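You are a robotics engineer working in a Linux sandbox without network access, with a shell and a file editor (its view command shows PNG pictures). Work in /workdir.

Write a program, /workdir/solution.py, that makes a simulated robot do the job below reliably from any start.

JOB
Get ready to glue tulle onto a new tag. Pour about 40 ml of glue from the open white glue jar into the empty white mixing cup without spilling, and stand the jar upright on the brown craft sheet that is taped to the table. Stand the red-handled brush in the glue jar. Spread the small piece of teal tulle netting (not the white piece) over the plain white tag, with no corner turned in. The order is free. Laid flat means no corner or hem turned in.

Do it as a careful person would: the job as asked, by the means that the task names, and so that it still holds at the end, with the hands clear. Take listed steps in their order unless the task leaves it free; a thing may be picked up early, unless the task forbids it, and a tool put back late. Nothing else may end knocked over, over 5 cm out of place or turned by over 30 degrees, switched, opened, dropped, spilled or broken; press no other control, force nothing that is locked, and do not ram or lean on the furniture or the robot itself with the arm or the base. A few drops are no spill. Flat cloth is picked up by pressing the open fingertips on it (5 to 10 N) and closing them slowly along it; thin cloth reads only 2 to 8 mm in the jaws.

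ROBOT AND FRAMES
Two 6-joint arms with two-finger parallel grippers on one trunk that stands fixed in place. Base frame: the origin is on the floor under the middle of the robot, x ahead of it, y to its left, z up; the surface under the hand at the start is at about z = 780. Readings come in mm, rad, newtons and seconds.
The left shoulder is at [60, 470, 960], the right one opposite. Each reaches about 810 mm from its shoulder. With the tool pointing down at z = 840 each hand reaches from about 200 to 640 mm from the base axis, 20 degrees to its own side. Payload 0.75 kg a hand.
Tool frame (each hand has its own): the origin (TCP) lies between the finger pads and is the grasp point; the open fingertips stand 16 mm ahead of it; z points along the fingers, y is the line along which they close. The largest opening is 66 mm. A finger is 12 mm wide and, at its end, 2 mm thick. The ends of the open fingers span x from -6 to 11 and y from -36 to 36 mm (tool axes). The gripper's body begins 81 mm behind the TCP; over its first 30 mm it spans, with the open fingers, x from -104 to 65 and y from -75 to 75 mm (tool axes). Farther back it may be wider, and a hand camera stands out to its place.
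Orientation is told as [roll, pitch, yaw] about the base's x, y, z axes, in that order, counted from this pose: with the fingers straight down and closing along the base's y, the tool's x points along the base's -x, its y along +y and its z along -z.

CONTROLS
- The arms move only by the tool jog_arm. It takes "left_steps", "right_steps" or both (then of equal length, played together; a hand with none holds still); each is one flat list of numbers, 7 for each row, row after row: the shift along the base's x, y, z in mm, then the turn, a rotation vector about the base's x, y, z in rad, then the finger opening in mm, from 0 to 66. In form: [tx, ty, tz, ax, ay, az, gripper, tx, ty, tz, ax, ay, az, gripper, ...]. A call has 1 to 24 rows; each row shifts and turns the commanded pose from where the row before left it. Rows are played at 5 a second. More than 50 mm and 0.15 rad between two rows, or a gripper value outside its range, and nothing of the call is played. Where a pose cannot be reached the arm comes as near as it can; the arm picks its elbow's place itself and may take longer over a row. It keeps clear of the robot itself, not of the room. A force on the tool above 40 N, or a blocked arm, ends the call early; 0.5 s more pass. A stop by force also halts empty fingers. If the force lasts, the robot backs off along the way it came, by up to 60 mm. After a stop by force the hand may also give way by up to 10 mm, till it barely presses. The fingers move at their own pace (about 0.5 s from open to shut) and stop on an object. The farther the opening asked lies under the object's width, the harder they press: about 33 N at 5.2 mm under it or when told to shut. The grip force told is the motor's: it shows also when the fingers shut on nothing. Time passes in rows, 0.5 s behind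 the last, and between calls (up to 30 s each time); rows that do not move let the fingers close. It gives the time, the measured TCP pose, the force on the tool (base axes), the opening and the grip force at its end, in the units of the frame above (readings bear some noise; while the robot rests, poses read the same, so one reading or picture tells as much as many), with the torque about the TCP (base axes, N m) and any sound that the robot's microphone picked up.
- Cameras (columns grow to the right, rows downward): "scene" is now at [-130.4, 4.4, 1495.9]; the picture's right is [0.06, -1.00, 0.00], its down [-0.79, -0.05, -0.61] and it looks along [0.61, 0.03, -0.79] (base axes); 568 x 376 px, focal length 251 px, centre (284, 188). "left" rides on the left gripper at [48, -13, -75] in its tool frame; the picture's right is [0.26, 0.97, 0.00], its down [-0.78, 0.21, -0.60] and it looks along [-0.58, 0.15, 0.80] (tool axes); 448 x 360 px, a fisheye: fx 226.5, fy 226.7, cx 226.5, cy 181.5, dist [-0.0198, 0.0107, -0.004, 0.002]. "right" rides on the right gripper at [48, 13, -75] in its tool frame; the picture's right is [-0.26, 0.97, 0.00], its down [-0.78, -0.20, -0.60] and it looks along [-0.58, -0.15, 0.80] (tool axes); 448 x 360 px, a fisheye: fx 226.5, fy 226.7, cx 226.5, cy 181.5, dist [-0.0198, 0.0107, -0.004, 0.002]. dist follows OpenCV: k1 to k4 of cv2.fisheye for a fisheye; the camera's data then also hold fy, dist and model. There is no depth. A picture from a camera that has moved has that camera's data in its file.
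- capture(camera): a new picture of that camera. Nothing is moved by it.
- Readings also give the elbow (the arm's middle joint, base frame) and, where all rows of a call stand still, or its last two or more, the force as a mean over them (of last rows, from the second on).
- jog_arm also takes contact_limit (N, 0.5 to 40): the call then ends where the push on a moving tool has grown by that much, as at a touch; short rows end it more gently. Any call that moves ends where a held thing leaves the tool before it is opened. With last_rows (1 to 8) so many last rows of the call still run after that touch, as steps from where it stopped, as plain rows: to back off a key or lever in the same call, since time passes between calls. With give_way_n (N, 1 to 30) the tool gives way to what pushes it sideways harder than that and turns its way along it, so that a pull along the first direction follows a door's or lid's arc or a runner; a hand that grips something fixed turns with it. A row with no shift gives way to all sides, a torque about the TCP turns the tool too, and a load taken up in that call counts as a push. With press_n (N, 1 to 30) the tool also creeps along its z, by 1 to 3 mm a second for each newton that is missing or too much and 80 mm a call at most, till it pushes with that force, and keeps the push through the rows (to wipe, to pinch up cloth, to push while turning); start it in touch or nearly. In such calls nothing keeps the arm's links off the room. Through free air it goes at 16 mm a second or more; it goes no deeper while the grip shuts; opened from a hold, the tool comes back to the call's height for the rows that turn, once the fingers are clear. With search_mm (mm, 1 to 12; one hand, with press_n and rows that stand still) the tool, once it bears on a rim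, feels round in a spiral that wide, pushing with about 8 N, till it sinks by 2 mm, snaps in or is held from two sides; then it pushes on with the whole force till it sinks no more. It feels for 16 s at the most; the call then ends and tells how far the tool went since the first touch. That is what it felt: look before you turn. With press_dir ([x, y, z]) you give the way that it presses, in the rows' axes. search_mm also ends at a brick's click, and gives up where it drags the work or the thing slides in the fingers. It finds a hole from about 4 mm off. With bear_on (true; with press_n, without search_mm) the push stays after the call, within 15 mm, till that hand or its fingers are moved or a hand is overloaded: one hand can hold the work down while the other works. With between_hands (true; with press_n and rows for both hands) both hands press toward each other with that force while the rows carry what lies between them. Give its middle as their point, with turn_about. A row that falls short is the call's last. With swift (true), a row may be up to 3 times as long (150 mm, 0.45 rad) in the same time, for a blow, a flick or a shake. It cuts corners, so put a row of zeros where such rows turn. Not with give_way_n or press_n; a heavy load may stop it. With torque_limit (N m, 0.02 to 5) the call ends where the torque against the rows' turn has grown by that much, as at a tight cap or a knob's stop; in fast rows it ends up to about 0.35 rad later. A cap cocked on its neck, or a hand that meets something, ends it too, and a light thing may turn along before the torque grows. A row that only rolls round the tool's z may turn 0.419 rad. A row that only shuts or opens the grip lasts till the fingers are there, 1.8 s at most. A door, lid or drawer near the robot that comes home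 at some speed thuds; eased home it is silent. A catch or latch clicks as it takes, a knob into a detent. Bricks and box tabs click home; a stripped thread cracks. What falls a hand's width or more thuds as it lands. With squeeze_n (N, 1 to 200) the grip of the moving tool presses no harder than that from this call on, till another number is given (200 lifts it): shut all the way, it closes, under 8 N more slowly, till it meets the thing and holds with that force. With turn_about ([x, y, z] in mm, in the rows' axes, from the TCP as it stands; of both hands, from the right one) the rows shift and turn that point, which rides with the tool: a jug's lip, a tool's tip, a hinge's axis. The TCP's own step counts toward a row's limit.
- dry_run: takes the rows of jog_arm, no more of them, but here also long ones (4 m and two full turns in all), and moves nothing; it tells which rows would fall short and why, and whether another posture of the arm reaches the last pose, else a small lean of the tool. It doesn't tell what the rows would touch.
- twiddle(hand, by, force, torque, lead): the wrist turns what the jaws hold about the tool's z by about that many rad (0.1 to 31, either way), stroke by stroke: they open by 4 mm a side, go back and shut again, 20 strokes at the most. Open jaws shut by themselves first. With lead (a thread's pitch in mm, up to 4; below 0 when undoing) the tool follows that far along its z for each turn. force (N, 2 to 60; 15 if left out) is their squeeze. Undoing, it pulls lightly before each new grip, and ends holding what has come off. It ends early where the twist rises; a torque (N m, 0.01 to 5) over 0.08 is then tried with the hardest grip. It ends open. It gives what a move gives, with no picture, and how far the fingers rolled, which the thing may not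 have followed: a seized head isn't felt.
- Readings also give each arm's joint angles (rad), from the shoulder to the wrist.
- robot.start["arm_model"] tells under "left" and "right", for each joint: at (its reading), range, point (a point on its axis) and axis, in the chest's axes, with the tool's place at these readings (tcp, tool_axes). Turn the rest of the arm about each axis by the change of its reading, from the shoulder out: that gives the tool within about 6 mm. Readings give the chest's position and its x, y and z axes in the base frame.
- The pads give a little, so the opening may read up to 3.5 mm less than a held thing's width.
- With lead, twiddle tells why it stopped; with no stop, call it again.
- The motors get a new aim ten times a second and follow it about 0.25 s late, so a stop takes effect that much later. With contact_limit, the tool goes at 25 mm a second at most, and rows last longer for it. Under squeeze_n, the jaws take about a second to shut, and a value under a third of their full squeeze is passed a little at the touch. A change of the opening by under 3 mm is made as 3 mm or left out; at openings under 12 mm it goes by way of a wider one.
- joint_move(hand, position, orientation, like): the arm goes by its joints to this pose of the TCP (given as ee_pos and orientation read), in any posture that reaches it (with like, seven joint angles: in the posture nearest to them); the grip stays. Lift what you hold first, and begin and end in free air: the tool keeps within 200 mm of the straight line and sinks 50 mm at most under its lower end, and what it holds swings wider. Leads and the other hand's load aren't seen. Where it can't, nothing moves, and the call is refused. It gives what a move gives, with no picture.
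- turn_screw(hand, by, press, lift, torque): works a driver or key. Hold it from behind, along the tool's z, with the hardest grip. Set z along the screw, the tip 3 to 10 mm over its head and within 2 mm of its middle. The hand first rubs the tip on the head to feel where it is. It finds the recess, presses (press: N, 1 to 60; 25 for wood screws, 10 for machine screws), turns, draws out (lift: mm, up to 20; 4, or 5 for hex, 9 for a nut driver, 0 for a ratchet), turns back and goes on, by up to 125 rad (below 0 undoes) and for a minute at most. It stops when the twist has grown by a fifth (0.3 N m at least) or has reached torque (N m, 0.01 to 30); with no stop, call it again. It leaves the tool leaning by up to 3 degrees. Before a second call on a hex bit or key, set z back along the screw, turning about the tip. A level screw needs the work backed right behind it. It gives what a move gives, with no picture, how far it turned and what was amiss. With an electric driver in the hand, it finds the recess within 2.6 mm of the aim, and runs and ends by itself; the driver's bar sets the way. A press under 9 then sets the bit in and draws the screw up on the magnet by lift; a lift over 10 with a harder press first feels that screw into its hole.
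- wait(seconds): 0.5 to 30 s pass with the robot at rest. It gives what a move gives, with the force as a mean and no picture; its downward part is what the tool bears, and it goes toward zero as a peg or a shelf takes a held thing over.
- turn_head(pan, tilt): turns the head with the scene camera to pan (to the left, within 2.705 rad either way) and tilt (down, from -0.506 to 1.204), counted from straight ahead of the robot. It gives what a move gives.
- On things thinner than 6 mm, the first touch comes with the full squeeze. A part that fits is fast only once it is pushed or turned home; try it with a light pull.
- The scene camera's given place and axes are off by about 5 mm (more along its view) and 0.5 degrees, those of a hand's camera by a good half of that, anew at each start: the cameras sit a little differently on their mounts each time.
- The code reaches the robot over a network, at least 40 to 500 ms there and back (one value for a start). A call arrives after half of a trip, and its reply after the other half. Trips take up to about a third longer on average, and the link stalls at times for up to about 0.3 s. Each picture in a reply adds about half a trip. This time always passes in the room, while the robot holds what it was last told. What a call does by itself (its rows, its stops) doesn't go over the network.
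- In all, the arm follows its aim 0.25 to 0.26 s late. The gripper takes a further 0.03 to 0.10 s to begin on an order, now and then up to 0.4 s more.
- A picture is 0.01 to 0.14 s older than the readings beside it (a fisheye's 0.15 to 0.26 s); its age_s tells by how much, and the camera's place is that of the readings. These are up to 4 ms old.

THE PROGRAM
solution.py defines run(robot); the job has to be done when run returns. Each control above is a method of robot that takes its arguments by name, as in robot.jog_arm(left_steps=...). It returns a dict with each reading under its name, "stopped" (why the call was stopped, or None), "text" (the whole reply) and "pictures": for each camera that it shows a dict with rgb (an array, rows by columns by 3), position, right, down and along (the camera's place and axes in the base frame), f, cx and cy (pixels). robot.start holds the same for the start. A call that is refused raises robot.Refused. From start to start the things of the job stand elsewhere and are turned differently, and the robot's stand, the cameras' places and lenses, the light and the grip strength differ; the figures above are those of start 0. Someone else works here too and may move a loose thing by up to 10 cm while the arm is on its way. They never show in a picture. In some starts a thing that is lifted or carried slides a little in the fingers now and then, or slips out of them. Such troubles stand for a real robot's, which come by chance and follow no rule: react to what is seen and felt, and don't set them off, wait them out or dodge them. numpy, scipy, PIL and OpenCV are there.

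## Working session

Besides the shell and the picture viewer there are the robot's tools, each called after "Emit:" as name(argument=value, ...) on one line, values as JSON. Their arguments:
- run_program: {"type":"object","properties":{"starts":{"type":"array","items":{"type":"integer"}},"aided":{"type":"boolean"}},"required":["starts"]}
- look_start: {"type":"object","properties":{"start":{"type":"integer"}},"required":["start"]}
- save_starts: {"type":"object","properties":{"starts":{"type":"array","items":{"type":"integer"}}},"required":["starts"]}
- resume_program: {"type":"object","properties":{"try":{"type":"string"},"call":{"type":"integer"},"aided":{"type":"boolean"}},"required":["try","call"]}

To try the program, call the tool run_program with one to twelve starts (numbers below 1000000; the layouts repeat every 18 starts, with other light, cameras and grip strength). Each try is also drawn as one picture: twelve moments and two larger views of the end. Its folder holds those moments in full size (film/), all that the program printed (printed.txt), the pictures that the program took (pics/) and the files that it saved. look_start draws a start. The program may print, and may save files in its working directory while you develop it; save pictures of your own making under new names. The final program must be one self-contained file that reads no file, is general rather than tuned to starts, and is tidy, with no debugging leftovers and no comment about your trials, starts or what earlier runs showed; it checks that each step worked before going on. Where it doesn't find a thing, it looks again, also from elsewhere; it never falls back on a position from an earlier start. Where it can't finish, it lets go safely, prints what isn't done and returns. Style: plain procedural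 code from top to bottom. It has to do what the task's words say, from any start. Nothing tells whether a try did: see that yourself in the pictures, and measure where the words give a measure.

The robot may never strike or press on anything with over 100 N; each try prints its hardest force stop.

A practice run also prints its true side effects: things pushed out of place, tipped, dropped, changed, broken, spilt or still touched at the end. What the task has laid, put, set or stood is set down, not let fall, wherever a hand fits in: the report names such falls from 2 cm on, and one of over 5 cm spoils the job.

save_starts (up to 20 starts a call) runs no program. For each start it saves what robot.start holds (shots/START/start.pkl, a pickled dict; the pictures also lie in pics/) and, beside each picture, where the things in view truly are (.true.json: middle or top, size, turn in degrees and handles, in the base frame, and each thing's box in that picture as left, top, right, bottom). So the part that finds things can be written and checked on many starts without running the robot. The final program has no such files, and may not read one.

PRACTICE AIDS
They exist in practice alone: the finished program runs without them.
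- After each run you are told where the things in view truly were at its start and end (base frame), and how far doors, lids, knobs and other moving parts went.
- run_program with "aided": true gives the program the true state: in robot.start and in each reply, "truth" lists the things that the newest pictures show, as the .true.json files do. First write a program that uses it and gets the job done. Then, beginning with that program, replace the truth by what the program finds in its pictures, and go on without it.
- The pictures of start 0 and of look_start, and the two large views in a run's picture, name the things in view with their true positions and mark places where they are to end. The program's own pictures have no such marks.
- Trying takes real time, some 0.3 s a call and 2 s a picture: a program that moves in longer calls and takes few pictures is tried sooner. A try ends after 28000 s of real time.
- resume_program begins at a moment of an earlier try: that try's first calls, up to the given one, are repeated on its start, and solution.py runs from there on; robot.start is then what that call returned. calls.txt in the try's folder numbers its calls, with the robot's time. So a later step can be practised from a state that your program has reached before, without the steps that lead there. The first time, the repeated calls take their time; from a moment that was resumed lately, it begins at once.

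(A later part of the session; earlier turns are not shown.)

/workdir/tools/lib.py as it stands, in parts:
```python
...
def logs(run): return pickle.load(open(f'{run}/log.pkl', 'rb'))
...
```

```bash
cd /workdir; cat src/60_jar.py src/70_brush.py src/90_run.py src/dev.py; sed -n '/^def pour_glue/,$p' src_ctx4/60_jar.py
```

```text
# ---------------------------------------------------------------- the jar

JAR_GRASP = attitude(0, np.radians(45), np.pi)
LIP = np.array([25.0, 0.0, 0.0])
TILTS, LIP_BEHIND, LIP_ABOVE = (0, 15, 30, 45, 60, 75, 90), (80, 56, 28, 2, 2, 2, 2), (69, 70, 66, 55, 40, 29, 22)


def sight_crust(picture, guess, search):
    """The middle of the jar's mouth from close by, or None."""
    grey = picture['shades'][..., GREY]
    middle, share = fit_rings(picture, [(grey, MOUTH_RADIUS, 0.03)], guess, search, spread=0.2)
    middle, clear = fit_crust(picture, on_plane(picture, middle, guess))
    note('  crust', middle, middle - guess, share, clear)  # DEV
    return middle if share > 0.35 and clear > 0.17 else None


def grasp_jar(robot, mouth, side):
    """Take the jar by its neck, from above and aslant, so that the camera looks into its mouth.

    The fingers point to the left of the arm's line for a `side` of 1, to its right for -1.
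    """
    plans = []
    for off in (70, 55, 85, 40, 100, 25, -40, -70):
        azimuth = bearing('left', mouth) + side * np.radians(off)
        axes = rz(azimuth) @ JAR_GRASP
        if in_reach('left', mouth, axes, 585) and in_reach('left', mouth + 75 * UP, axes):
            plans.append((len(plans) + 3 * max(0, 20 - clearance(mouth - 5 * UP, axes, ['cup'])), azimuth, axes))
    if not plans:
        raise Unfinished('the jar is out of reach')
    _, azimuth, axes = min(plans, key=lambda plan: plan[0])
    offset = -1.5 * heading(azimuth) - 4.5 * UP
    travel(robot, 'left', mouth + offset + 75 * UP, axes)
    for height, search in ((30, 30), (0, 10), (0, 7)):
        mouth = sight_crust(look(robot, 'left'), mouth, search)
        if mouth is None:
            raise Unfinished('the jar was no longer in its place')
        if height or np.linalg.norm(pose('left')[0] - mouth - offset) > 2:
            move(robot, 'left', mouth + offset + height * UP, axes, step=8, within=1.5)
    work_fingers(robot, 'left', [61, 56, 0, 0, 0])
    note('jar shut', opening('left'), reading('left_grip_force'), rz(-azimuth) @ (pose('left')[0] - mouth))  # DEV
    hold('left', 'jar', 48.0)
    STATE['seen']['jar']['at'] = mouth
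    STATE['mouth'] = pose('left')[1].T @ (mouth - pose('left')[0])


def jar_has_slid(picture):
    """See where the jar's mouth now sits in the fingers, and tell whether too little of the neck is left in them."""
    position, axes = pose('left')
    middle, clear = fit_crust(picture, position + axes @ STATE['mouth'], axes @ JAR_GRASP.T @ UP)
    if clear > 0.15:
        STATE['mouth'] = axes.T @ (middle - position)
    ahead, _, above = JAR_GRASP @ STATE['mouth']
    note('  grip', JAR_GRASP @ STATE['mouth'], clear, opening('left'), true_jar())  # DEV
    return above < -3 or ahead > 11


def carry_jar(robot, position, axes):
    """Carry the upright jar straight to a pose, low over the table and higher where it passes the cup."""
    def lifted(place, tool):
        height = np.interp(apart(place, STATE['seen']['cup']['at']), [86, 102], [72, 35])
        return np.r_[place[:2], TABLE + JAR_HEIGHT + height - (tool @ STATE['mouth'])[2]], tool

    way = [pose('left')] + line(pose('left'), (position, axes), 8.0, 0.04)
    glide(robot, 'left', [lifted(*point) for point in way] + [(position, axes)], 16.0)


def pouring_pose(rim, azimuth, tilt):
    """The pose for a tilt (degrees): upright beside the cup at first, then with the lip low over the cup's middle."""
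    jar = rz(azimuth) @ ry(np.radians(tilt))
    lip = rim + UP * np.interp(tilt, TILTS, LIP_ABOVE) - heading(azimuth) * np.interp(tilt, TILTS, LIP_BEHIND)
    return lip - jar @ LIP - jar @ JAR_GRASP @ STATE['mouth'], jar @ JAR_GRASP


def tilt_jar(robot, rim, azimuth, tilt, rest=0):
    """Tilt the jar on or back to an angle, and rest for some rows."""
    tilts = np.linspace(STATE['tilt'], tilt, 2 + int(abs(tilt - STATE['tilt']) / 3.5))[1:]
    STATE['tilt'] = tilt
    follow(robot, 'left', [pouring_pose(rim, azimuth, angle) for angle in [*tilts] + [tilt] * rest])


def track_cup(picture, rim, search):
    """The cup's rim near where it was, of which the jar or the picture's edge may hide half; None if it has gone."""
    outward = -np.clip(blueness(against_table(picture, rim)), -0.03, 0.3)
    middle, _ = fit_rings(picture, [(outward, CUP_RADIUS, 0.01)], rim, search, spread=0.1)
    middle, radius, share = trace_ring(picture, outward, middle, CUP_RADIUS, 3)
    note('  rim', rescaled(picture, middle, radius / CUP_RADIUS) - rim, share)  # DEV
    return rescaled(picture, middle, radius / CUP_RADIUS) if share > 0.25 else None


def set_jar_down(robot, spot, side):
    """Stand the held jar on a place and see that it stands there."""
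    mouth = np.r_[spot[:2], TABLE + JAR_HEIGHT]
    for off in np.radians([50, 40, 30, 20, 10]):
        axes = rz(bearing('left', spot) + side * off) @ ry(-0.04) @ JAR_GRASP
        if in_reach('left', mouth + 70 * UP, axes, 585):
            break
    carry_jar(robot, mouth + 30 * UP - axes @ STATE['mouth'], axes)
    jar_has_slid(look(robot, 'left', 1))
    touch_down(robot, 'left', mouth + 4 * UP - axes @ STATE['mouth'], axes, 4)
    note('jar down', true_jar())  # DEV
    ease_off(robot, 'left')
    release(robot, 'left', [57, 62, 66, 66])
    mouth = pose('left')[0] + axes @ STATE['mouth']
    move(robot, 'left', pose('left')[0] + 60 * UP, axes, step=8)
    found = sight_crust(look(robot, 'left'), mouth, 20)
    STATE['seen']['jar'] = dict(at=mouth if found is None else found)
    note('JAR', true_jar())  # DEV
    if found is None:
        raise Unfinished("the jar doesn't stand where it was set down")


def choose_spot(robot):
    """Find a bare place on the craft sheet, on its side toward the left shoulder."""
    park(robot, 'left')
    for pan in (0.1, 0.35, -0.15):
        STATE['reply'] = robot.turn_head(pan=pan, tilt=0.8)
        middle = find_sheet(look(robot, 'scene'))
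        if middle is not None:
            STATE['seen']['bare spot'] = dict(at=middle - 150 * heading(bearing('left', middle)))
            return


# ---------------------------------------------------------------- the brush

GRIP_TO_TIP = 128.0
BRUSH_IN_HAND = np.array([4.0, 0.0, 11.0])


def plan_pick(hand, point, along):
    """Tool axes for taking the handle at a point, the bristles on the camera's side; None if it is too far."""
    for lean in np.radians(np.arange(0, 25, 2)):
        for way in (1, -1):
            axes = turn(way * lean * along) @ attitude(angle_of(-along), 0)
            if all(in_reach(hand, tips_at(point + up * UP, axes), axes) for up in (-5, 55)):
                return axes
    return None


def grip_point(brush):
    return np.r_[(brush['at'] + (HANDLE_LENGTH / 2 + HEAD_LENGTH - GRIP_TO_TIP) * brush['along'])[:2], TABLE]


def locate_brush(robot, hand):
    last = STATE['seen'].get('brush')
    across = angle_of(last['along']) + np.pi / 2 if last else np.pi / 2
    toward = bearing(hand, last['at']) if last else 0.0
    return locate(robot, 'brush', hand, across if np.cos(across - toward) > 0 else across + np.pi, 240)


def pick_brush(robot, hand, brush):
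    """Pinch the lying brush by its handle and lift it."""
    point, along = grip_point(brush), brush['along']
    axes = plan_pick(hand, point, along)
    if axes is None:
        raise Unfinished('the brush is out of reach')
    note('brush', hand, point, along, np.degrees(np.arccos(-axes[2, 2])))  # DEV
    STATE['grip'][hand] = 32.0
    travel(robot, hand, tips_at(point + 55 * UP, axes), axes, floor=930.0)
    for height in (24, 24):
        picture = look(robot, hand)
        handle = red_line(picture, grid(point + 5 * UP, 70, 0.7))
        if handle is None or abs(handle[1] @ along) < 0.95:
            raise Unfinished('the brush was no longer in its place')
        offset = handle[0].mean(0) - point
        offset = (offset - (offset @ handle[1]) * handle[1]) * [1, 1, 0]
        note('  handle', offset, handle[1])  # DEV
        point = point + offset
        move(robot, hand, tips_at(point + height * UP, axes), axes, step=12, within=2)
    touch_down(robot, hand, tips_at(point, axes), axes, 5)
    work_fingers(robot, hand, [24, 18, 13, 0, 0, 0])
    note('brush shut', opening(hand), true_brush())  # DEV
    hold(hand, 'brush', 3.0)
    move(robot, hand, pose(hand)[0] + 50 * UP, axes, step=8)


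def lay_down(robot, hand, position, axes):
    """Set a held thing down in a pose in which it touches the table, and draw the hand back."""
    travel(robot, hand, position + 22 * UP, axes, step=16)
    touch_down(robot, hand, position, axes, 4)
    release(robot, hand, [min(opening(hand) + 8, 66), min(opening(hand) + 20, 66), min(opening(hand) + 20, 66)])
    move(robot, hand, pose(hand)[0] + 60 * UP, axes, step=10)


def pass_brush_nearer(robot):
    """The right hand lays the brush down within the left hand's reach."""
    park(robot, 'left')
    brush = locate_brush(robot, 'right')
    pick_brush(robot, 'right', brush)
    position, axes = STATE['load']['right']['taken']
    shift = np.array([0.0, max(-70 - position[1], 30), 0.0])
    lay_down(robot, 'right', position + shift, axes)
    brush['at'] = brush['at'] + shift
    STATE['grip']['right'] = 66.0
    park(robot, 'right')


def watch_jar(robot, mouth, aside):
    """A picture from the right hand of the jar and what is above it, and the middle of the mouth as seen in it."""
    axes = attitude(bearing('right', mouth) + aside, np.radians(46))
    views = [sighting('right', mouth + 25 * UP, distance, axes) for distance in range(250, 480, 10)]
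    travel(robot, 'right', *next((view for view in views if in_reach('right', *view)), views[-1]))
    picture = look(robot, 'right')
    middle, share = fit_rings(picture, [(picture['shades'][..., GREY], MOUTH_RADIUS, 0.03)], mouth, 60, spread=0.1)
    note('  watch', middle - mouth, share)  # DEV
    return picture, middle if share > 0.35 else None


def brush_over(picture, mouth, down):
    """How the handle lies to the mouth in a picture, or None.

    Returns the normal of the plane through the camera and the handle, how far the mouth is off that plane,
    and how far along the brush the handle's lower end is from the mouth.
    """
    sight = unit(mouth - picture['position'])
    across = unit(np.cross(down, sight))
    handle = red_line(picture, grid(mouth - 90 * down, 130, 1.0, across, down)[:, 70:-70])
    if handle is None:
        return None
    cells, along = handle
    along = along * np.sign(along @ down)
    normal = unit(np.cross(along, cells.mean(0) - picture['position']))
    return normal, normal @ (mouth - picture['position']), -np.percentile((cells - mouth) @ along, 99.7), along


def insert_brush(robot):
    """Line the brush up with the jar's mouth under the right hand's eye, lower it to the bottom and let go."""
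    mouth = STATE['seen']['jar']['at']
    outward = bearing('left', mouth)
    axes = attitude(outward, np.radians(72))
    down = axes[:, 0]
    position = mouth - (GRIP_TO_TIP + 30) * down - axes @ BRUSH_IN_HAND
    travel(robot, 'left', np.r_[(mouth - 170 * heading(outward))[:2], 1030.0], attitude(outward, 0.3), step=28, floor=990.0)
    move(robot, 'left', position + 20 * UP, axes)
    asides = [-0.26, 0.26]
    for _ in range(5):
        move(robot, 'left', position, axes, within=2)
        asides, sights = asides[::-1], []
        for aside in asides:
            picture, seen = watch_jar(robot, mouth, aside)
            sights.append(None if seen is None else brush_over(picture, seen, down))
        note('  sights', sights, true_brush(), true_jar())  # DEV
        if None in sights:
            raise Unfinished("the brush wasn't seen over the jar")
        shift = np.linalg.solve([sights[0][0], sights[1][0], down], [sights[0][1], sights[1][1], 0.0])
        gap = np.mean([sight[2] for sight in sights]) - HEAD_LENGTH
        note('ALIGN', axes.T @ shift, gap, true_miss())  # DEV
        position = pose('left')[0] + shift
        if np.linalg.norm(shift) < 5:
            break
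    else:
        raise Unfinished("the brush couldn't be lined up with the jar")
    move(robot, 'left', position + (gap + 80) * down, axes, step=7, within=2.5)
    look(robot, 'right'); note('brush in', true_brush(), true_jar(), true_miss())  # DEV
    release(robot, 'left', [14, 22, 40, 40])
    move(robot, 'left', pose('left')[0] - 75 * axes[:, 2], axes, step=10)
    move(robot, 'left', pose('left')[0] - 80 * heading(outward) + 70 * UP, attitude(outward, 0.3))
    return down


def stand_brush(robot):
    STATE['grip']['left'] = 66.0
    brush = locate_brush(robot, 'left')
    if plan_pick('left', grip_point(brush), brush['along']) is None:
        pass_brush_nearer(robot)
        brush = locate_brush(robot, 'left')
    pick_brush(robot, 'left', brush)
    down = insert_brush(robot)
    picture, mouth = watch_jar(robot, STATE['seen']['jar']['at'], 0.0)
    sight = None if mouth is None else brush_over(picture, mouth, down)
    note('BRUSH', sight, true_brush(), true_jar())  # DEV
    if sight is None or abs(sight[1]) > 28 or sight[2] > 25:
        raise Unfinished("the brush doesn't stand in the jar")


# ---------------------------------------------------------------- the job

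def let_go(robot):
    """Put back whatever a hand still holds."""
    for hand, load in list(STATE['load'].items()):
        try:
            lay_down(robot, hand, *load['taken'])
        except (Unfinished, robot.Refused) as trouble:
            print(f"The {load['name']} could not be put back: {trouble}")


def run(robot):
    STATE.update(reply=robot.start, grip={hand: 66.0 for hand in SHOULDER}, lag={hand: np.zeros(6) for hand in SHOULDER},
                 load={}, mount={}, seen={}, poured=False)
    STATE['pinch tilt'] = 0.0
    park(robot, 'right')
    choose_spot(robot)
    survey(robot)
    steps = (('spread the tulle over the tag', spread_tulle, 6),
             ('pour the glue and stand the jar on the sheet', None, 4),
             ('stand the brush in the jar', stand_brush, 4))
    for text, step, attempts in steps:
        if SKIP(step): continue  # DEV
        for _ in range(attempts):
            try:
                step(robot)
                break
            except (Unfinished, robot.Refused) as trouble:
                reason = str(trouble)
                note('TROUBLE', reason)  # DEV
                let_go(robot)
        else:
            print(f'Not done: {text} ({reason}).')
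    for hand in SHOULDER:
        park(robot, hand)

import pickle, sys
LOG = []
np.set_printoptions(precision=1, suppress=True, linewidth=250)
D = np.radians
OUT = open('dev.txt', 'w'); TRUE = {}
def fmt(v):
    if isinstance(v, (float, np.floating)): return f'{v:.2f}' if abs(v) < 3 else f'{v:.1f}'
    if isinstance(v, np.ndarray): return '[' + ' '.join(fmt(float(x)) for x in v.ravel()) + ']'
    if isinstance(v, (tuple, list)): return '(' + ', '.join(fmt(x) for x in v) + ')'
    return str(v)
def absorb(things):
    for t in things or []:
        if t['name'] == 'tulle piece' and max(np.ptp(np.array(t['own_corners'])[:, :2], axis=0)) > 112 and t['centre'][0] > 560: continue
        if 'centre' in t or t['name'] == 'craft sheet': TRUE[t['name']] = t
def note(*a):
    print(f"{STATE['reply']['t']:.0f}s#{len(LOG) - 1}", *[fmt(v) for v in a], file=OUT, flush=True)
plain_look, plain_run = look, run
def look(robot, camera, tries=3):
    class Tap:
        def capture(s, camera): s.r = robot.capture(camera=camera); return s.r
    tap = Tap(); pic = plain_look(tap, camera, tries); f = sys._getframe(1); names = []
    while f and len(names) < 3: names.append(f.f_code.co_name); f = f.f_back
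    LOG.append(dict(tag='<'.join(names), camera=camera, pic={k: v for k, v in pic.items() if k != 'shades'}, reply={k: v for k, v in STATE['reply'].items() if k not in ('pictures', 'text', 'arm_model')}, truth=tap.r.get('truth'), state={k: STATE.get(k) for k in ('mouth', 'rim', 'tilt')}))
    absorb(tap.r.get('truth')); STATE['absorbed'] = STATE['reply']['t']
    return pic
def truth(name):
    if STATE['reply']['t'] != STATE.get('absorbed'): absorb(STATE['reply'].get('truth'))
    return TRUE.get(name)
NAMES = {'jar': 'glue jar', 'cup': 'mixing cup', 'tag': 'white chipboard tag', 'tulle': 'tulle piece', 'brush': 'glue brush', 'bare spot': 'craft sheet'}
def compare(name, found):
    t = truth(NAMES[name])
    return '' if not t or not found else 'err' + fmt((found['at'] - (t.get('centre') or t['top']))[:2])
def tuls():
    t = truth('tulle piece'); return t and f"T{fmt(np.array(t['centre']))} cz {[int(c[2]) - 780 for c in t['own_corners']]} top {t['top_z'] - 780} open {t['lies_open']}"
def true_offset():
    t, g = truth('tulle piece'), truth('white chipboard tag')
    return t and g and 'off' + fmt(rz(-D(g['yaw'] + 90))[:2] @ (np.array(t['centre']) - g['centre']))
def true_jar():
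    t = truth('glue jar'); return t and f"J{fmt(np.array(t['centre']))} tilt {t['tilt']}"
def true_brush():
    t = truth('glue brush'); return t and f"B{fmt(np.array(t['centre']))} tilt {t['tilt']} z {t['foot_top_z']}"
def true_miss():
    b, j = truth('glue brush'), truth('glue jar')
    if not b or not j: return ''
    a = bearing('left', np.array(j['centre'])); tilt = D(min(b['tilt'], 180 - b['tilt'])); c = np.array(b['centre'])
    return 'miss' + fmt((rz(-a) @ (c - j['centre']))[:2] - [(c[2] - 865) * np.tan(tilt), 0])
def SKIP(step): return False
def run(robot):
    absorb(robot.start.get('truth'))
    try:
        plain_run(robot)
    except Exception as e:
        import traceback; traceback.print_exc(file=OUT); print('EXC', repr(e))
    finally:
        OUT.flush(); pickle.dump(LOG, open('log.pkl', 'wb'))
def pour_glue(robot):
    rim = locate(robot, 'cup', distance=225)['at']
    azimuth = bearing('left', rim) - np.radians(90)
    travel(robot, 'left', *pouring_pose(rim, azimuth, np.radians(10)), step=14, floor=930.0)
    tilt = 10.0
    for aim in [30.0, *np.arange(35, 100, 2.5)]:
        tilt_jar(robot, rim, azimuth, tilt, aim, rest=6)
        tilt = aim
        picture = look(robot, 'left')
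        check_grip(picture)
        found = track_cup(picture, rim)
        if found is not None:
            rim = found
        volume, share = measure_glue(picture, rim)
        note('tilt', tilt, 'volume', volume, share)  # DEV
        if volume > 30 and share > 0.3:
            break
    tilt_jar(robot, rim, azimuth, tilt, 38.0, rest=10)
    for _ in range(2):
        picture = look(robot, 'left')
        found = track_cup(picture, rim)
        if found is not None:
            rim = found
        note('POURED', measure_glue(picture, rim))  # DEV
        tilt_jar(robot, rim, azimuth, 38.0, 38.0, rest=10)
    tilt_jar(robot, rim, azimuth, 38.0, 0.0)
    STATE['poured'] = True


def set_jar_down(robot, spot):
    """Stand the held jar on a place and see that it stands there."""
    mouth = np.r_[spot[:2], TABLE + JAR_HEIGHT]
    for off in np.radians([50, 40, 30, 20]):
        axes = rz(bearing('left', spot) - off) @ ry(-0.04) @ JAR_GRASP
        low = mouth - axes @ STATE['mouth']
        if in_reach('left', low + 70 * UP, axes):
            break
    travel(robot, 'left', low + 25 * UP, axes, step=16)
    move(robot, 'left', low + 18 * UP, axes, within=3)
    touch_down(robot, 'left', low, axes, 7)
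    note('jar down', true_jar())  # DEV
    move(robot, 'left', pose('left')[0] - 1.5 * UP, axes)
    release(robot, 'left', [57, 62, 66, 66])
    mouth = pose('left')[0] + axes @ STATE['mouth']
    move(robot, 'left', pose('left')[0] + 60 * UP, axes, step=8)
    found = sight_crust(look(robot, 'left'), mouth, 20)
    STATE['seen']['jar'] = dict(at=mouth if found is None else found)
    note('JAR', true_jar())  # DEV
    if found is None:
        raise Unfinished("the jar doesn't stand where it was set down")


def choose_spot(robot):
    """Find a bare place on the craft sheet, on its side toward the left shoulder."""
    park(robot, 'left')
    for pan in (0.1, 0.35, -0.15):
        STATE['reply'] = robot.turn_head(pan=pan, tilt=0.8)
        middle = find_sheet(look(robot, 'scene'))
        if middle is not None:
            STATE['seen']['bare spot'] = dict(at=middle - 150 * heading(bearing('left', middle)))
            return


def pour_and_set_down(robot):
    STATE['grip']['left'] = 66.0
    spot = locate(robot, 'bare spot', distance=280)['at']
    grasp_jar(robot)
    if not STATE['poured']:
        pour_glue(robot)
    set_jar_down(robot, spot)
```

```bash
cd /workdir; cat tools/lib.py tools/show.py tools/ed.py; ls runs | tail -30
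```

```text
import glob, pickle, sys, os, json
for f in sorted(glob.glob('/workdir/src/[0-9]*.py')): exec(compile(open(f).read(), f, 'exec'))
np.set_printoptions(precision=1, suppress=True, linewidth=200)
D = np.radians
def logs(run): return pickle.load(open(f'{run}/log.pkl', 'rb'))
def rpose(r, h): return np.array(r[h + '_ee_pos'], float), Rotation.from_euler('xyz', r[h + '_orientation']).as_matrix() @ FINGERS_DOWN
def tr(e, name):
    for t in e['truth'] or []:
        if t['name'] == name and ('centre' in t or name == 'craft sheet'): return t
def u8(a): return np.clip(np.nan_to_num(a), 0, 255).astype(np.uint8)
def tile(ims, cols, name='view/a.png', bgr=False):
    ims = [u8(i) if i.ndim == 3 else np.dstack([u8(i)] * 3) for i in ims]
    h = max(i.shape[0] for i in ims); w = max(i.shape[1] for i in ims)
    ims = [cv2.copyMakeBorder(i, 0, h - i.shape[0], 0, w - i.shape[1], 0) for i in ims]
    while len(ims) % cols: ims.append(np.zeros_like(ims[0]))
    out = np.vstack([np.hstack(ims[i:i + cols]) for i in range(0, len(ims), cols)])
    cv2.imwrite('/workdir/' + name, out if bgr else out[:, :, ::-1])
def label(im, s):
    im = np.ascontiguousarray(u8(im)); cv2.putText(im, str(s), (3, 13), 0, 0.45, (255, 0, 0), 1); return im
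def dots(im, uv, col=(255, 0, 0), r=1):
    for u in np.reshape(uv, (-1, 2)):
        if np.isfinite(u).all() and np.abs(u).max() < 5000: cv2.circle(im, (int(round(u[0] * 16)), int(round(u[1] * 16))), int(r * 16), col, -1, cv2.LINE_AA, 4)
    return im

class Replay:
    def __init__(s, e): s.e = e
    def capture(s, camera): return {'pictures': {camera: s.e['pic']}}
def again(e, mount=None):
    """The picture of a log entry as the program would get it (entries of new runs are already corrected)."""
    STATE['reply'] = e['reply']; STATE['mount'] = mount or {}
    return look(Replay(e), e['camera'])
def rgb(pic, P): return sample(pic, P, pic['rgb'])
def note(*a): pass
def compare(*a): return ''
STATE.update(seen={}, load={}, mount={})
exec(open('/workdir/tools/lib.py').read())
# show.py cols scale run:idx,idx run:idx ...
cols, sc = int(sys.argv[1]), float(sys.argv[2]); ims = []
for a in sys.argv[3:]:
    run, idx = a.split(':'); L = logs('/workdir/runs/' + run.replace('s', '_start'))
    ks = []
    for w in idx.split(','):
        ks += list(range(*map(int, w.split('-')))) if '-' in w else [int(w)]
    for k in ks:
        if k < len(L): ims.append(label(cv2.resize(L[k]['pic']['rgb'], None, fx=sc, fy=sc, interpolation=cv2.INTER_AREA if sc < 1 else cv2.INTER_CUBIC), f"{run}#{k} {L[k]['tag'].split('<')[0]}"))
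tile(ims, cols)
def sub(p, *pairs):
    p='/workdir/src/'+p; s=open(p).read()
    for a,b in zip(pairs[::2],pairs[1::2]):
        assert a in s, (p,a)
        s=s.replace(a,b)
    open(p,'w').write(s)
def cut(p,a,b,new):
    p='/workdir/src/'+p; s=open(p).read(); i=s.index(a); j=s.index(b,i+1) if b else len(s); open(p,'w').write(s[:i]+new+s[j:])
020_start4
021_start0
021_start1
021_start10
021_start13
021_start4
021_start5
021_start6
021_start7
021_start8
021_start9
022_start0
022_start1
022_start12
022_start13
022_start15
022_start17
022_start4
022_start5
022_start6
022_start9
023_start10
023_start11
023_start15
023_start16
023_start17
023_start2
023_start22
023_start6
023_start9
```

```bash
cd /workdir; python3 tools/show.py 5 0.8 020s1:86-105; grep -n -E "tilt|POURED" runs/020_start1/dev.txt | head -40; python3 - <<'E'
exec(open('/workdir/tools/lib.py').read())
L=logs('runs/020_start1')
for t in L[100]['truth']: print(t)
E
```

```text
105:356s#84   grip [1.63 -0.78 3.7] 0.29 53.7 J[457.0 446.0 900.0] tilt 3
107:370s#86   grip [2.41 -0.77 2.88] 0.26 53.2 J[329.0 309.0 886.0] tilt 27
109:370s#86 tilt 30.0 volume 0.00 0.57
110:373s#87   grip [2.33 -0.70 2.88] 0.25 53.2 J[335.0 309.0 882.0] tilt 32
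112:373s#87 tilt 35.0 volume 0.00 0.53
113:376s#88   grip [2.43 -0.92 2.27] 0.24 53.2 J[335.0 309.0 880.0] tilt 35
115:376s#88 tilt 37.5 volume 0.00 0.64
116:379s#89   grip [2.90 -0.90 2.17] 0.23 53.2 J[336.0 310.0 877.0] tilt 37
118:379s#89 tilt 40.0 volume 0.00 0.53
119:382s#90   grip [3.1 -1.04 1.85] 0.22 53.2 J[337.0 309.0 877.0] tilt 39
121:382s#90 tilt 42.5 volume 3.7 0.50
122:385s#91   grip [2.92 -1.46 2.54] 0.22 53.2 J[339.0 310.0 875.0] tilt 41
124:385s#91 tilt 45.0 volume 15.3 0.42
125:388s#92   grip [3.1 -1.38 1.85] 0.23 53.2 J[340.0 311.0 874.0] tilt 44
127:388s#92 tilt 47.5 volume 0.00 0.49
128:391s#93   grip [3.3 -1.28 1.94] 0.22 53.2 J[339.0 312.0 874.0] tilt 46
130:391s#93 tilt 50.0 volume 0.00 0.64
131:394s#94   grip [3.2 -1.12 1.65] 0.23 53.2 J[338.0 311.0 872.0] tilt 49
133:394s#94 tilt 52.5 volume 0.00 0.60
134:397s#95   grip [2.83 -1.13 2.09] 0.22 53.2 J[340.0 311.0 872.0] tilt 51
136:397s#95 tilt 55.0 volume 0.00 0.44
137:400s#96   grip [2.74 -1.57 1.77] 0.20 53.2 J[339.0 311.0 871.0] tilt 54
139:400s#96 tilt 57.5 volume 0.00 0.46
140:402s#97   grip [2.96 -1.14 1.78] 0.20 53.2 J[338.0 311.0 870.0] tilt 56
142:402s#97 tilt 60.0 volume 0.00 0.50
143:405s#98   grip [2.73 -0.68 1.37] 0.18 53.2 J[340.0 310.0 870.0] tilt 58
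145:405s#98 tilt 62.5 volume 0.00 0.72
146:408s#99   grip [2.76 -1.11 1.14] 0.17 53.2 J[339.0 310.0 870.0] tilt 61
148:408s#99 tilt 65.0 volume 0.00 0.42
149:411s#100   grip [2.90 -1.13 1.14] 0.15 53.2 J[341.0 308.0 872.0] tilt 63
151:411s#100 tilt 67.5 volume 16.7 0.79
152:414s#101   grip [2.69 -0.93 1.47] 0.15 53.2 J[338.0 309.0 870.0] tilt 66
154:414s#101 tilt 70.0 volume 24.3 0.57
155:417s#102   grip [2.69 -0.93 1.47] 0.14 53.2 J[338.0 309.0 872.0] tilt 68
157:417s#102 tilt 72.5 volume 35.3 0.61
159:423s#103 POURED (38.9, 0.69)
161:427s#104 POURED (41.2, 0.73)
163:446s#104 jar down J[586.0 187.0 827.0] tilt 9
165:452s#105 JAR J[587.0 184.0 823.0] tilt 0
172:477s#108 brush shut 6.5 B[288.0 -51.0 785.0] tilt 91 z [776.0, 794.0]
{'name': 'glue jar', 'centre': [341.0, 308.0, 872.0], 'size': [68.0, 67.0, 85.0], 'yaw': -80.0, 'tilt': 63, 'foot_top_z': [812.0, 932.0]}
{'name': 'mixing cup', 'centre': [308.0, 271.0, 805.0], 'size': [80.0, 78.0, 51.0], 'yaw': -146.0, 'tilt': 0, 'foot_top_z': [780.0, 831.0]}
{'name': 'craft sheet', 'top': [690.0, 70.0, 780.0], 'size': [520.0, 340.0], 'yaw': -90.0}
{'name': 'glue brush', 'centre': [288.0, -55.0, 785.0], 'size': [11.0, 10.0, 185.0], 'yaw': -90.0, 'tilt': 91, 'foot_top_z': [776.0, 793.0]}
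{'name': 'tulle piece', 'centre': [468.0, 126.0, 789.0], 'corners': [[504.0, 149.0, 793.0], [447.0, 165.0, 796.0], [427.0, 114.0, 799.0], [484.0, 88.0, 795.0]], 'top_z': 806.0, 'own_corners': [[504.0, 149.0, 793.0], [447.0, 165.0, 796.0], [427.0, 114.0, 799.0], [484.0, 88.0, 795.0]], 'lies_open': 0.77}
{'name': 'white chipboard tag', 'top': [439.0, 126.0, 781.0], 'size': [60.0, 110.0], 'yaw': -137.0}
{'name': 'white chipboard tag', 'centre': [439.0, 126.0, 781.0], 'size': [66.0, 132.0, 2.0], 'yaw': -137.0, 'tilt': 0, 'foot_top_z': [780.0, 781.0]}
{'name': 'brown chipboard tag', 'centre': [600.0, 430.0, 781.0], 'size': [66.0, 132.0, 2.0], 'yaw': -87.0, 'tilt': 0, 'foot_top_z': [780.0, 781.0]}
{'name': 'tulle piece', 'centre': [638.0, 291.0, 783.0], 'corners': [[700.0, 238.0, 781.0], [697.0, 345.0, 782.0], [575.0, 336.0, 781.0], [578.0, 239.0, 781.0]], 'top_z': 792.0, 'own_corners': [[575.0, 336.0, 781.0], [578.0, 239.0, 781.0], [700.0, 238.0, 781.0], [697.0, 345.0, 782.0]], 'lies_open': 0.92}
{'name': 'heat tool', 'centre': [597.0, -479.0, 805.0], 'size': [248.0, 47.0, 50.0], 'yaw': -65.0, 'tilt': 0, 'foot_top_z': [780.0, 830.0]}
{'name': 'decorated tag', 'centre': [685.0, 49.0, 792.0], 'size': [116.0, 242.0, 22.0], 'yaw': -87.0, 'tilt': 0, 'foot_top_z': [780.0, 803.0]}
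```

View /workdir/view/a.png

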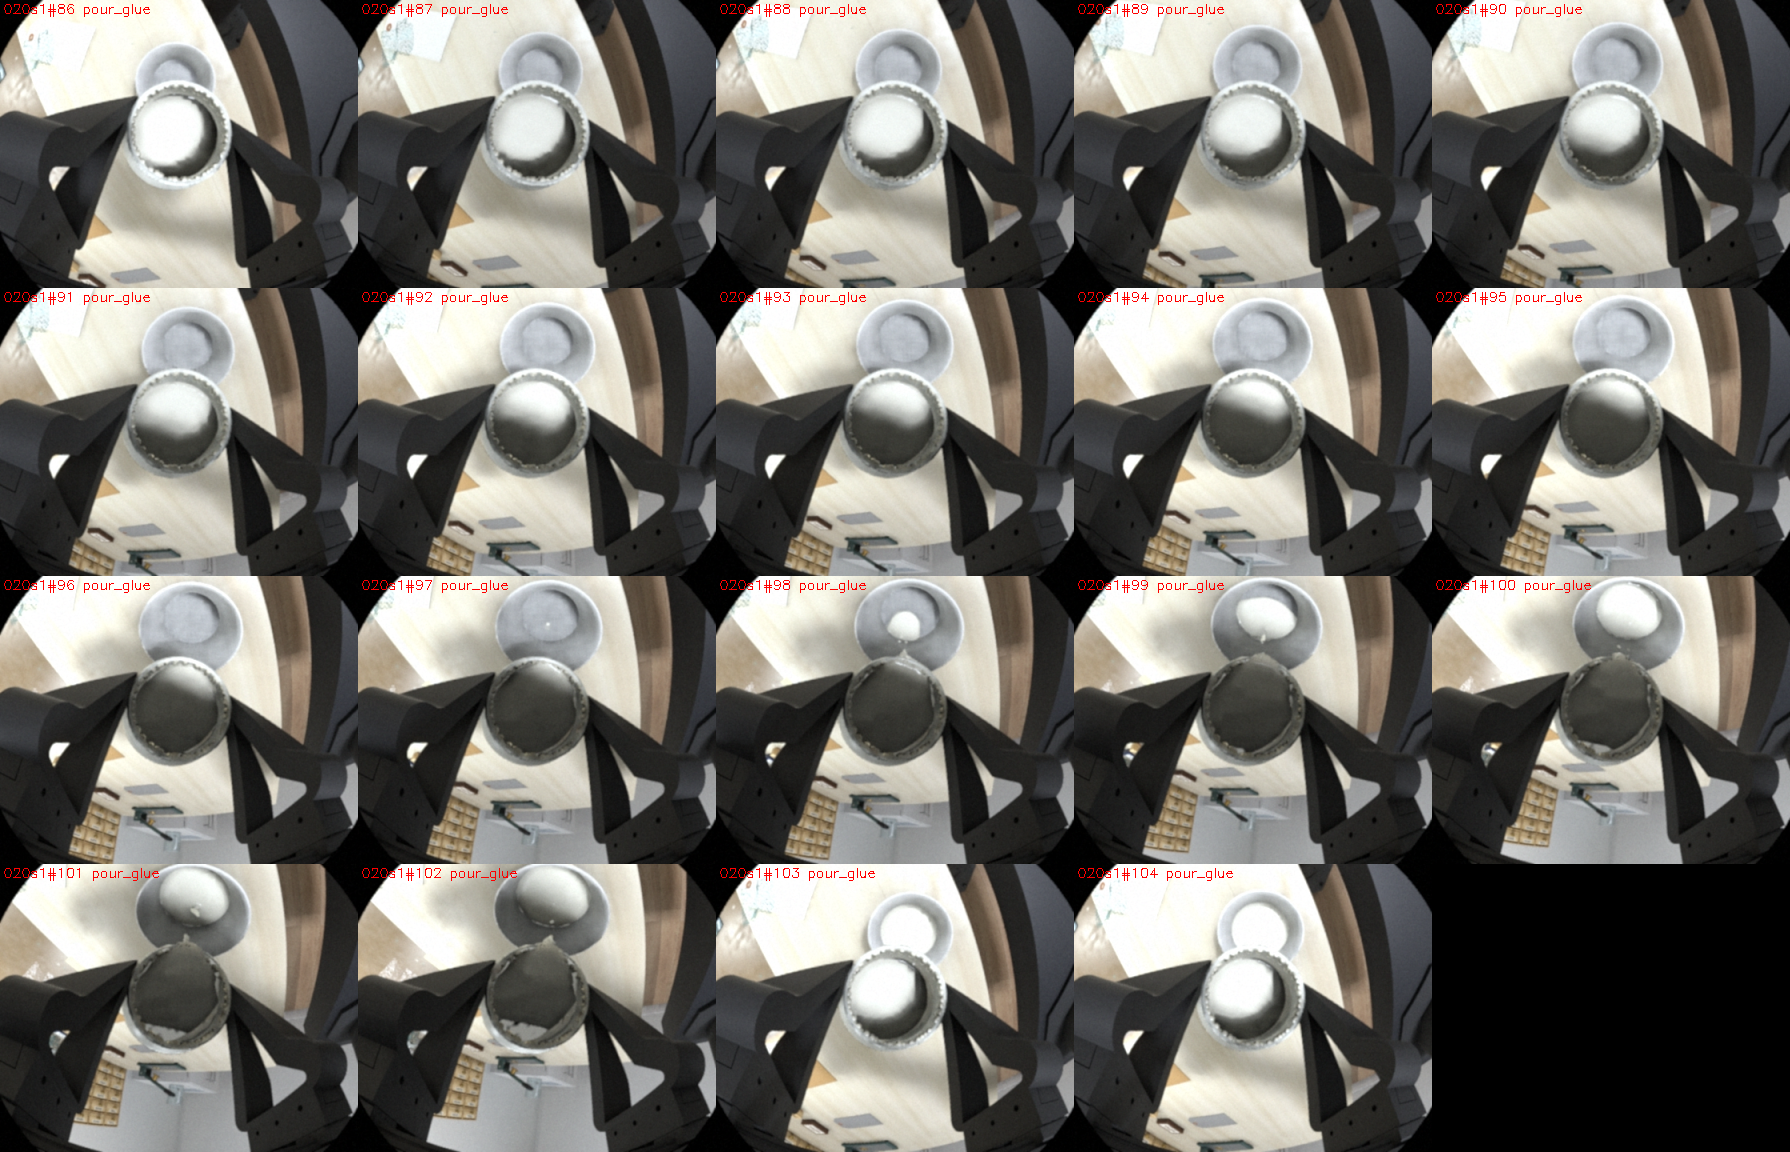

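```bash
cd /workdir; sed -n '/^def grasp_jar/,/^def check_grip/p' src_ctx4/60_jar.py; cat tools/pour_check.py; cat tools/e20.py
```

```text
def grasp_jar(robot):
    """Take the jar by its neck, from above and behind, so that the camera looks into its mouth."""
    STATE['grip']['left'] = 66.0
    mouth = locate(robot, 'jar')['at']
    mouth[2] = TABLE + JAR_HEIGHT
    plans = []
    for off in (70, 55, 85, 40, 100, 25, -70, -40):
        azimuth = bearing('left', mouth) - np.radians(off)
        axes = rz(azimuth) @ JAR_GRASP
        if in_reach('left', mouth, axes) and in_reach('left', mouth + 80 * UP, axes):
            plans.append((len(plans) + 3 * max(0, 20 - clearance(mouth - 5 * UP, axes, ['cup'])), azimuth, axes))
    if not plans:
        raise Unfinished('the jar is out of reach')
    _, azimuth, axes = min(plans, key=lambda plan: plan[0])
    offset = -3 * heading(azimuth) - 5 * UP
    travel(robot, 'left', mouth + offset + 75 * UP, axes)
    for height, search in ((30, 30), (0, 10), (0, 7)):
        found = sight_crust(look(robot, 'left'), mouth, search)
        if found is None:
            move(robot, 'left', pose('left')[0] + 40 * UP, axes)
            raise Unfinished('the jar was no longer in its place')
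        mouth = found
        if height or np.linalg.norm(pose('left')[0] - mouth - offset) > 2:
            move(robot, 'left', mouth + offset + height * UP, axes, step=8, within=1.5)
    work_fingers(robot, 'left', [61, 56, 0, 0, 0])
    note('jar shut', opening('left'), reading('left_grip_force'), rz(-azimuth) @ (pose('left')[0] - mouth))  # DEV
    hold('left', 'jar', 48.0)
    STATE['mouth'] = pose('left')[1].T @ (mouth - pose('left')[0])
    move(robot, 'left', pose('left')[0] + 85 * UP, axes, step=10)
    check_grip(look(robot, 'left'))


def check_grip(picture):
exec(open('/workdir/tools/lib.py').read())
rows=pickle.load(open('/workdir/tools/layouts.pkl','rb'))
STATE['mouth']=JAR_GRASP.T@np.array([2.,0,3.5])
rim=np.array([0,0,831.]); out=[]
ring=circles(rim,[39])[:,0]
for t in range(0,101,5):
    p,a=pouring_pose(rim,0,t); J=a@JAR_GRASP.T; m=p+a@STATE['mouth']
    body=np.vstack([circles(np.array([0,0,-z]),[r])[:,0] for z,r in [(0,28),(8,28),(17,28),(21,34)]+[(z,34) for z in range(25,86,4)]])@J.T+m
    bottom=np.vstack([circles(np.array([0,0,-85]),[r])[:,0] for r in (5,12,19,26)])@J.T+m; body=np.vstack([body,bottom])
    tips=np.array([[x,y,16] for x in(-1,9) for y in(-28,28)])@a.T+p
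    out.append(f"{t}:{np.linalg.norm(body[:,None]-ring[None],axis=2).min():.0f}/{body[:,2].min()-780:.0f}/{np.linalg.norm(tips[:,None]-ring[None],axis=2).min():.0f}")
print('tilt: gap to rim / lowest point / fingertips',' '.join(out))
for s,T in rows.items():
    cup=np.r_[T['mixing cup']['centre'][:2],831.]; jar=np.r_[T['glue jar']['centre'][:2],865.]
    side=1 if bearing('left',jar)<bearing('left',cup) else -1; o=[]
    for sd in (side,-side):
        az=bearing('left',cup)+sd*np.pi/2; q=0.; qs=[]; ok=[]
        for t in range(0,101,5):
            P=pouring_pose(cup,az,t); q=inverse('left',*P,near=q); qs.append(q); ok.append(in_reach('left',*P))
            if q is None: q=0.; qs.pop()
        qs=np.array(qs); a=pouring_pose(cup,az,0)[0]; L=np.linspace(jar,a,50)
        o.append(f"side {sd:2d} bad {[5*i for i,k in enumerate(ok) if not k]} dq {np.abs(np.diff(qs,axis=0)).max():.2f} way {apart(jar,a):.0f} near {min(apart(p,cup) for p in L):.0f}")
    print(s,' | '.join(o))
def plain_run(robot):
    STATE.update(reply=robot.start, grip={hand: 66.0 for hand in SHOULDER}, lag={hand: np.zeros(6) for hand in SHOULDER}, load={}, mount={}, seen={})
    park(robot, 'right')
    survey(robot)
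    for n in range(3):
        try:
            spread_tulle(robot); break
        except Unfinished as e:
            note('TROUBLE', str(e))
            if 'lie open' in str(e): break
            release(robot, 'left', [12, 24]); move(robot, 'left', pose('left')[0] + 50 * UP, pose('left')[1], step=8); STATE['grip']['left'] = 66.0
    place = STATE['seen']['tag']['at']
    def stat(pic, s): note('EXPO', s, float(((pic['rgb'] / 255.) ** 2.2).mean()), float((pic['rgb'].max(2) > 250).mean()), float(pic['rgb'][300:330, 40:70].mean()))
    for k in range(3): stat(look(robot, 'left'), 'again')
    STATE['reply'] = robot.wait(seconds=6); stat(look(robot, 'left'), 'waited')
    for az in (-170, -110, 40, 110):
        try: stat(look_at(robot, 'left', place, 200, D(az)), az)
        except Unfinished: pass
```

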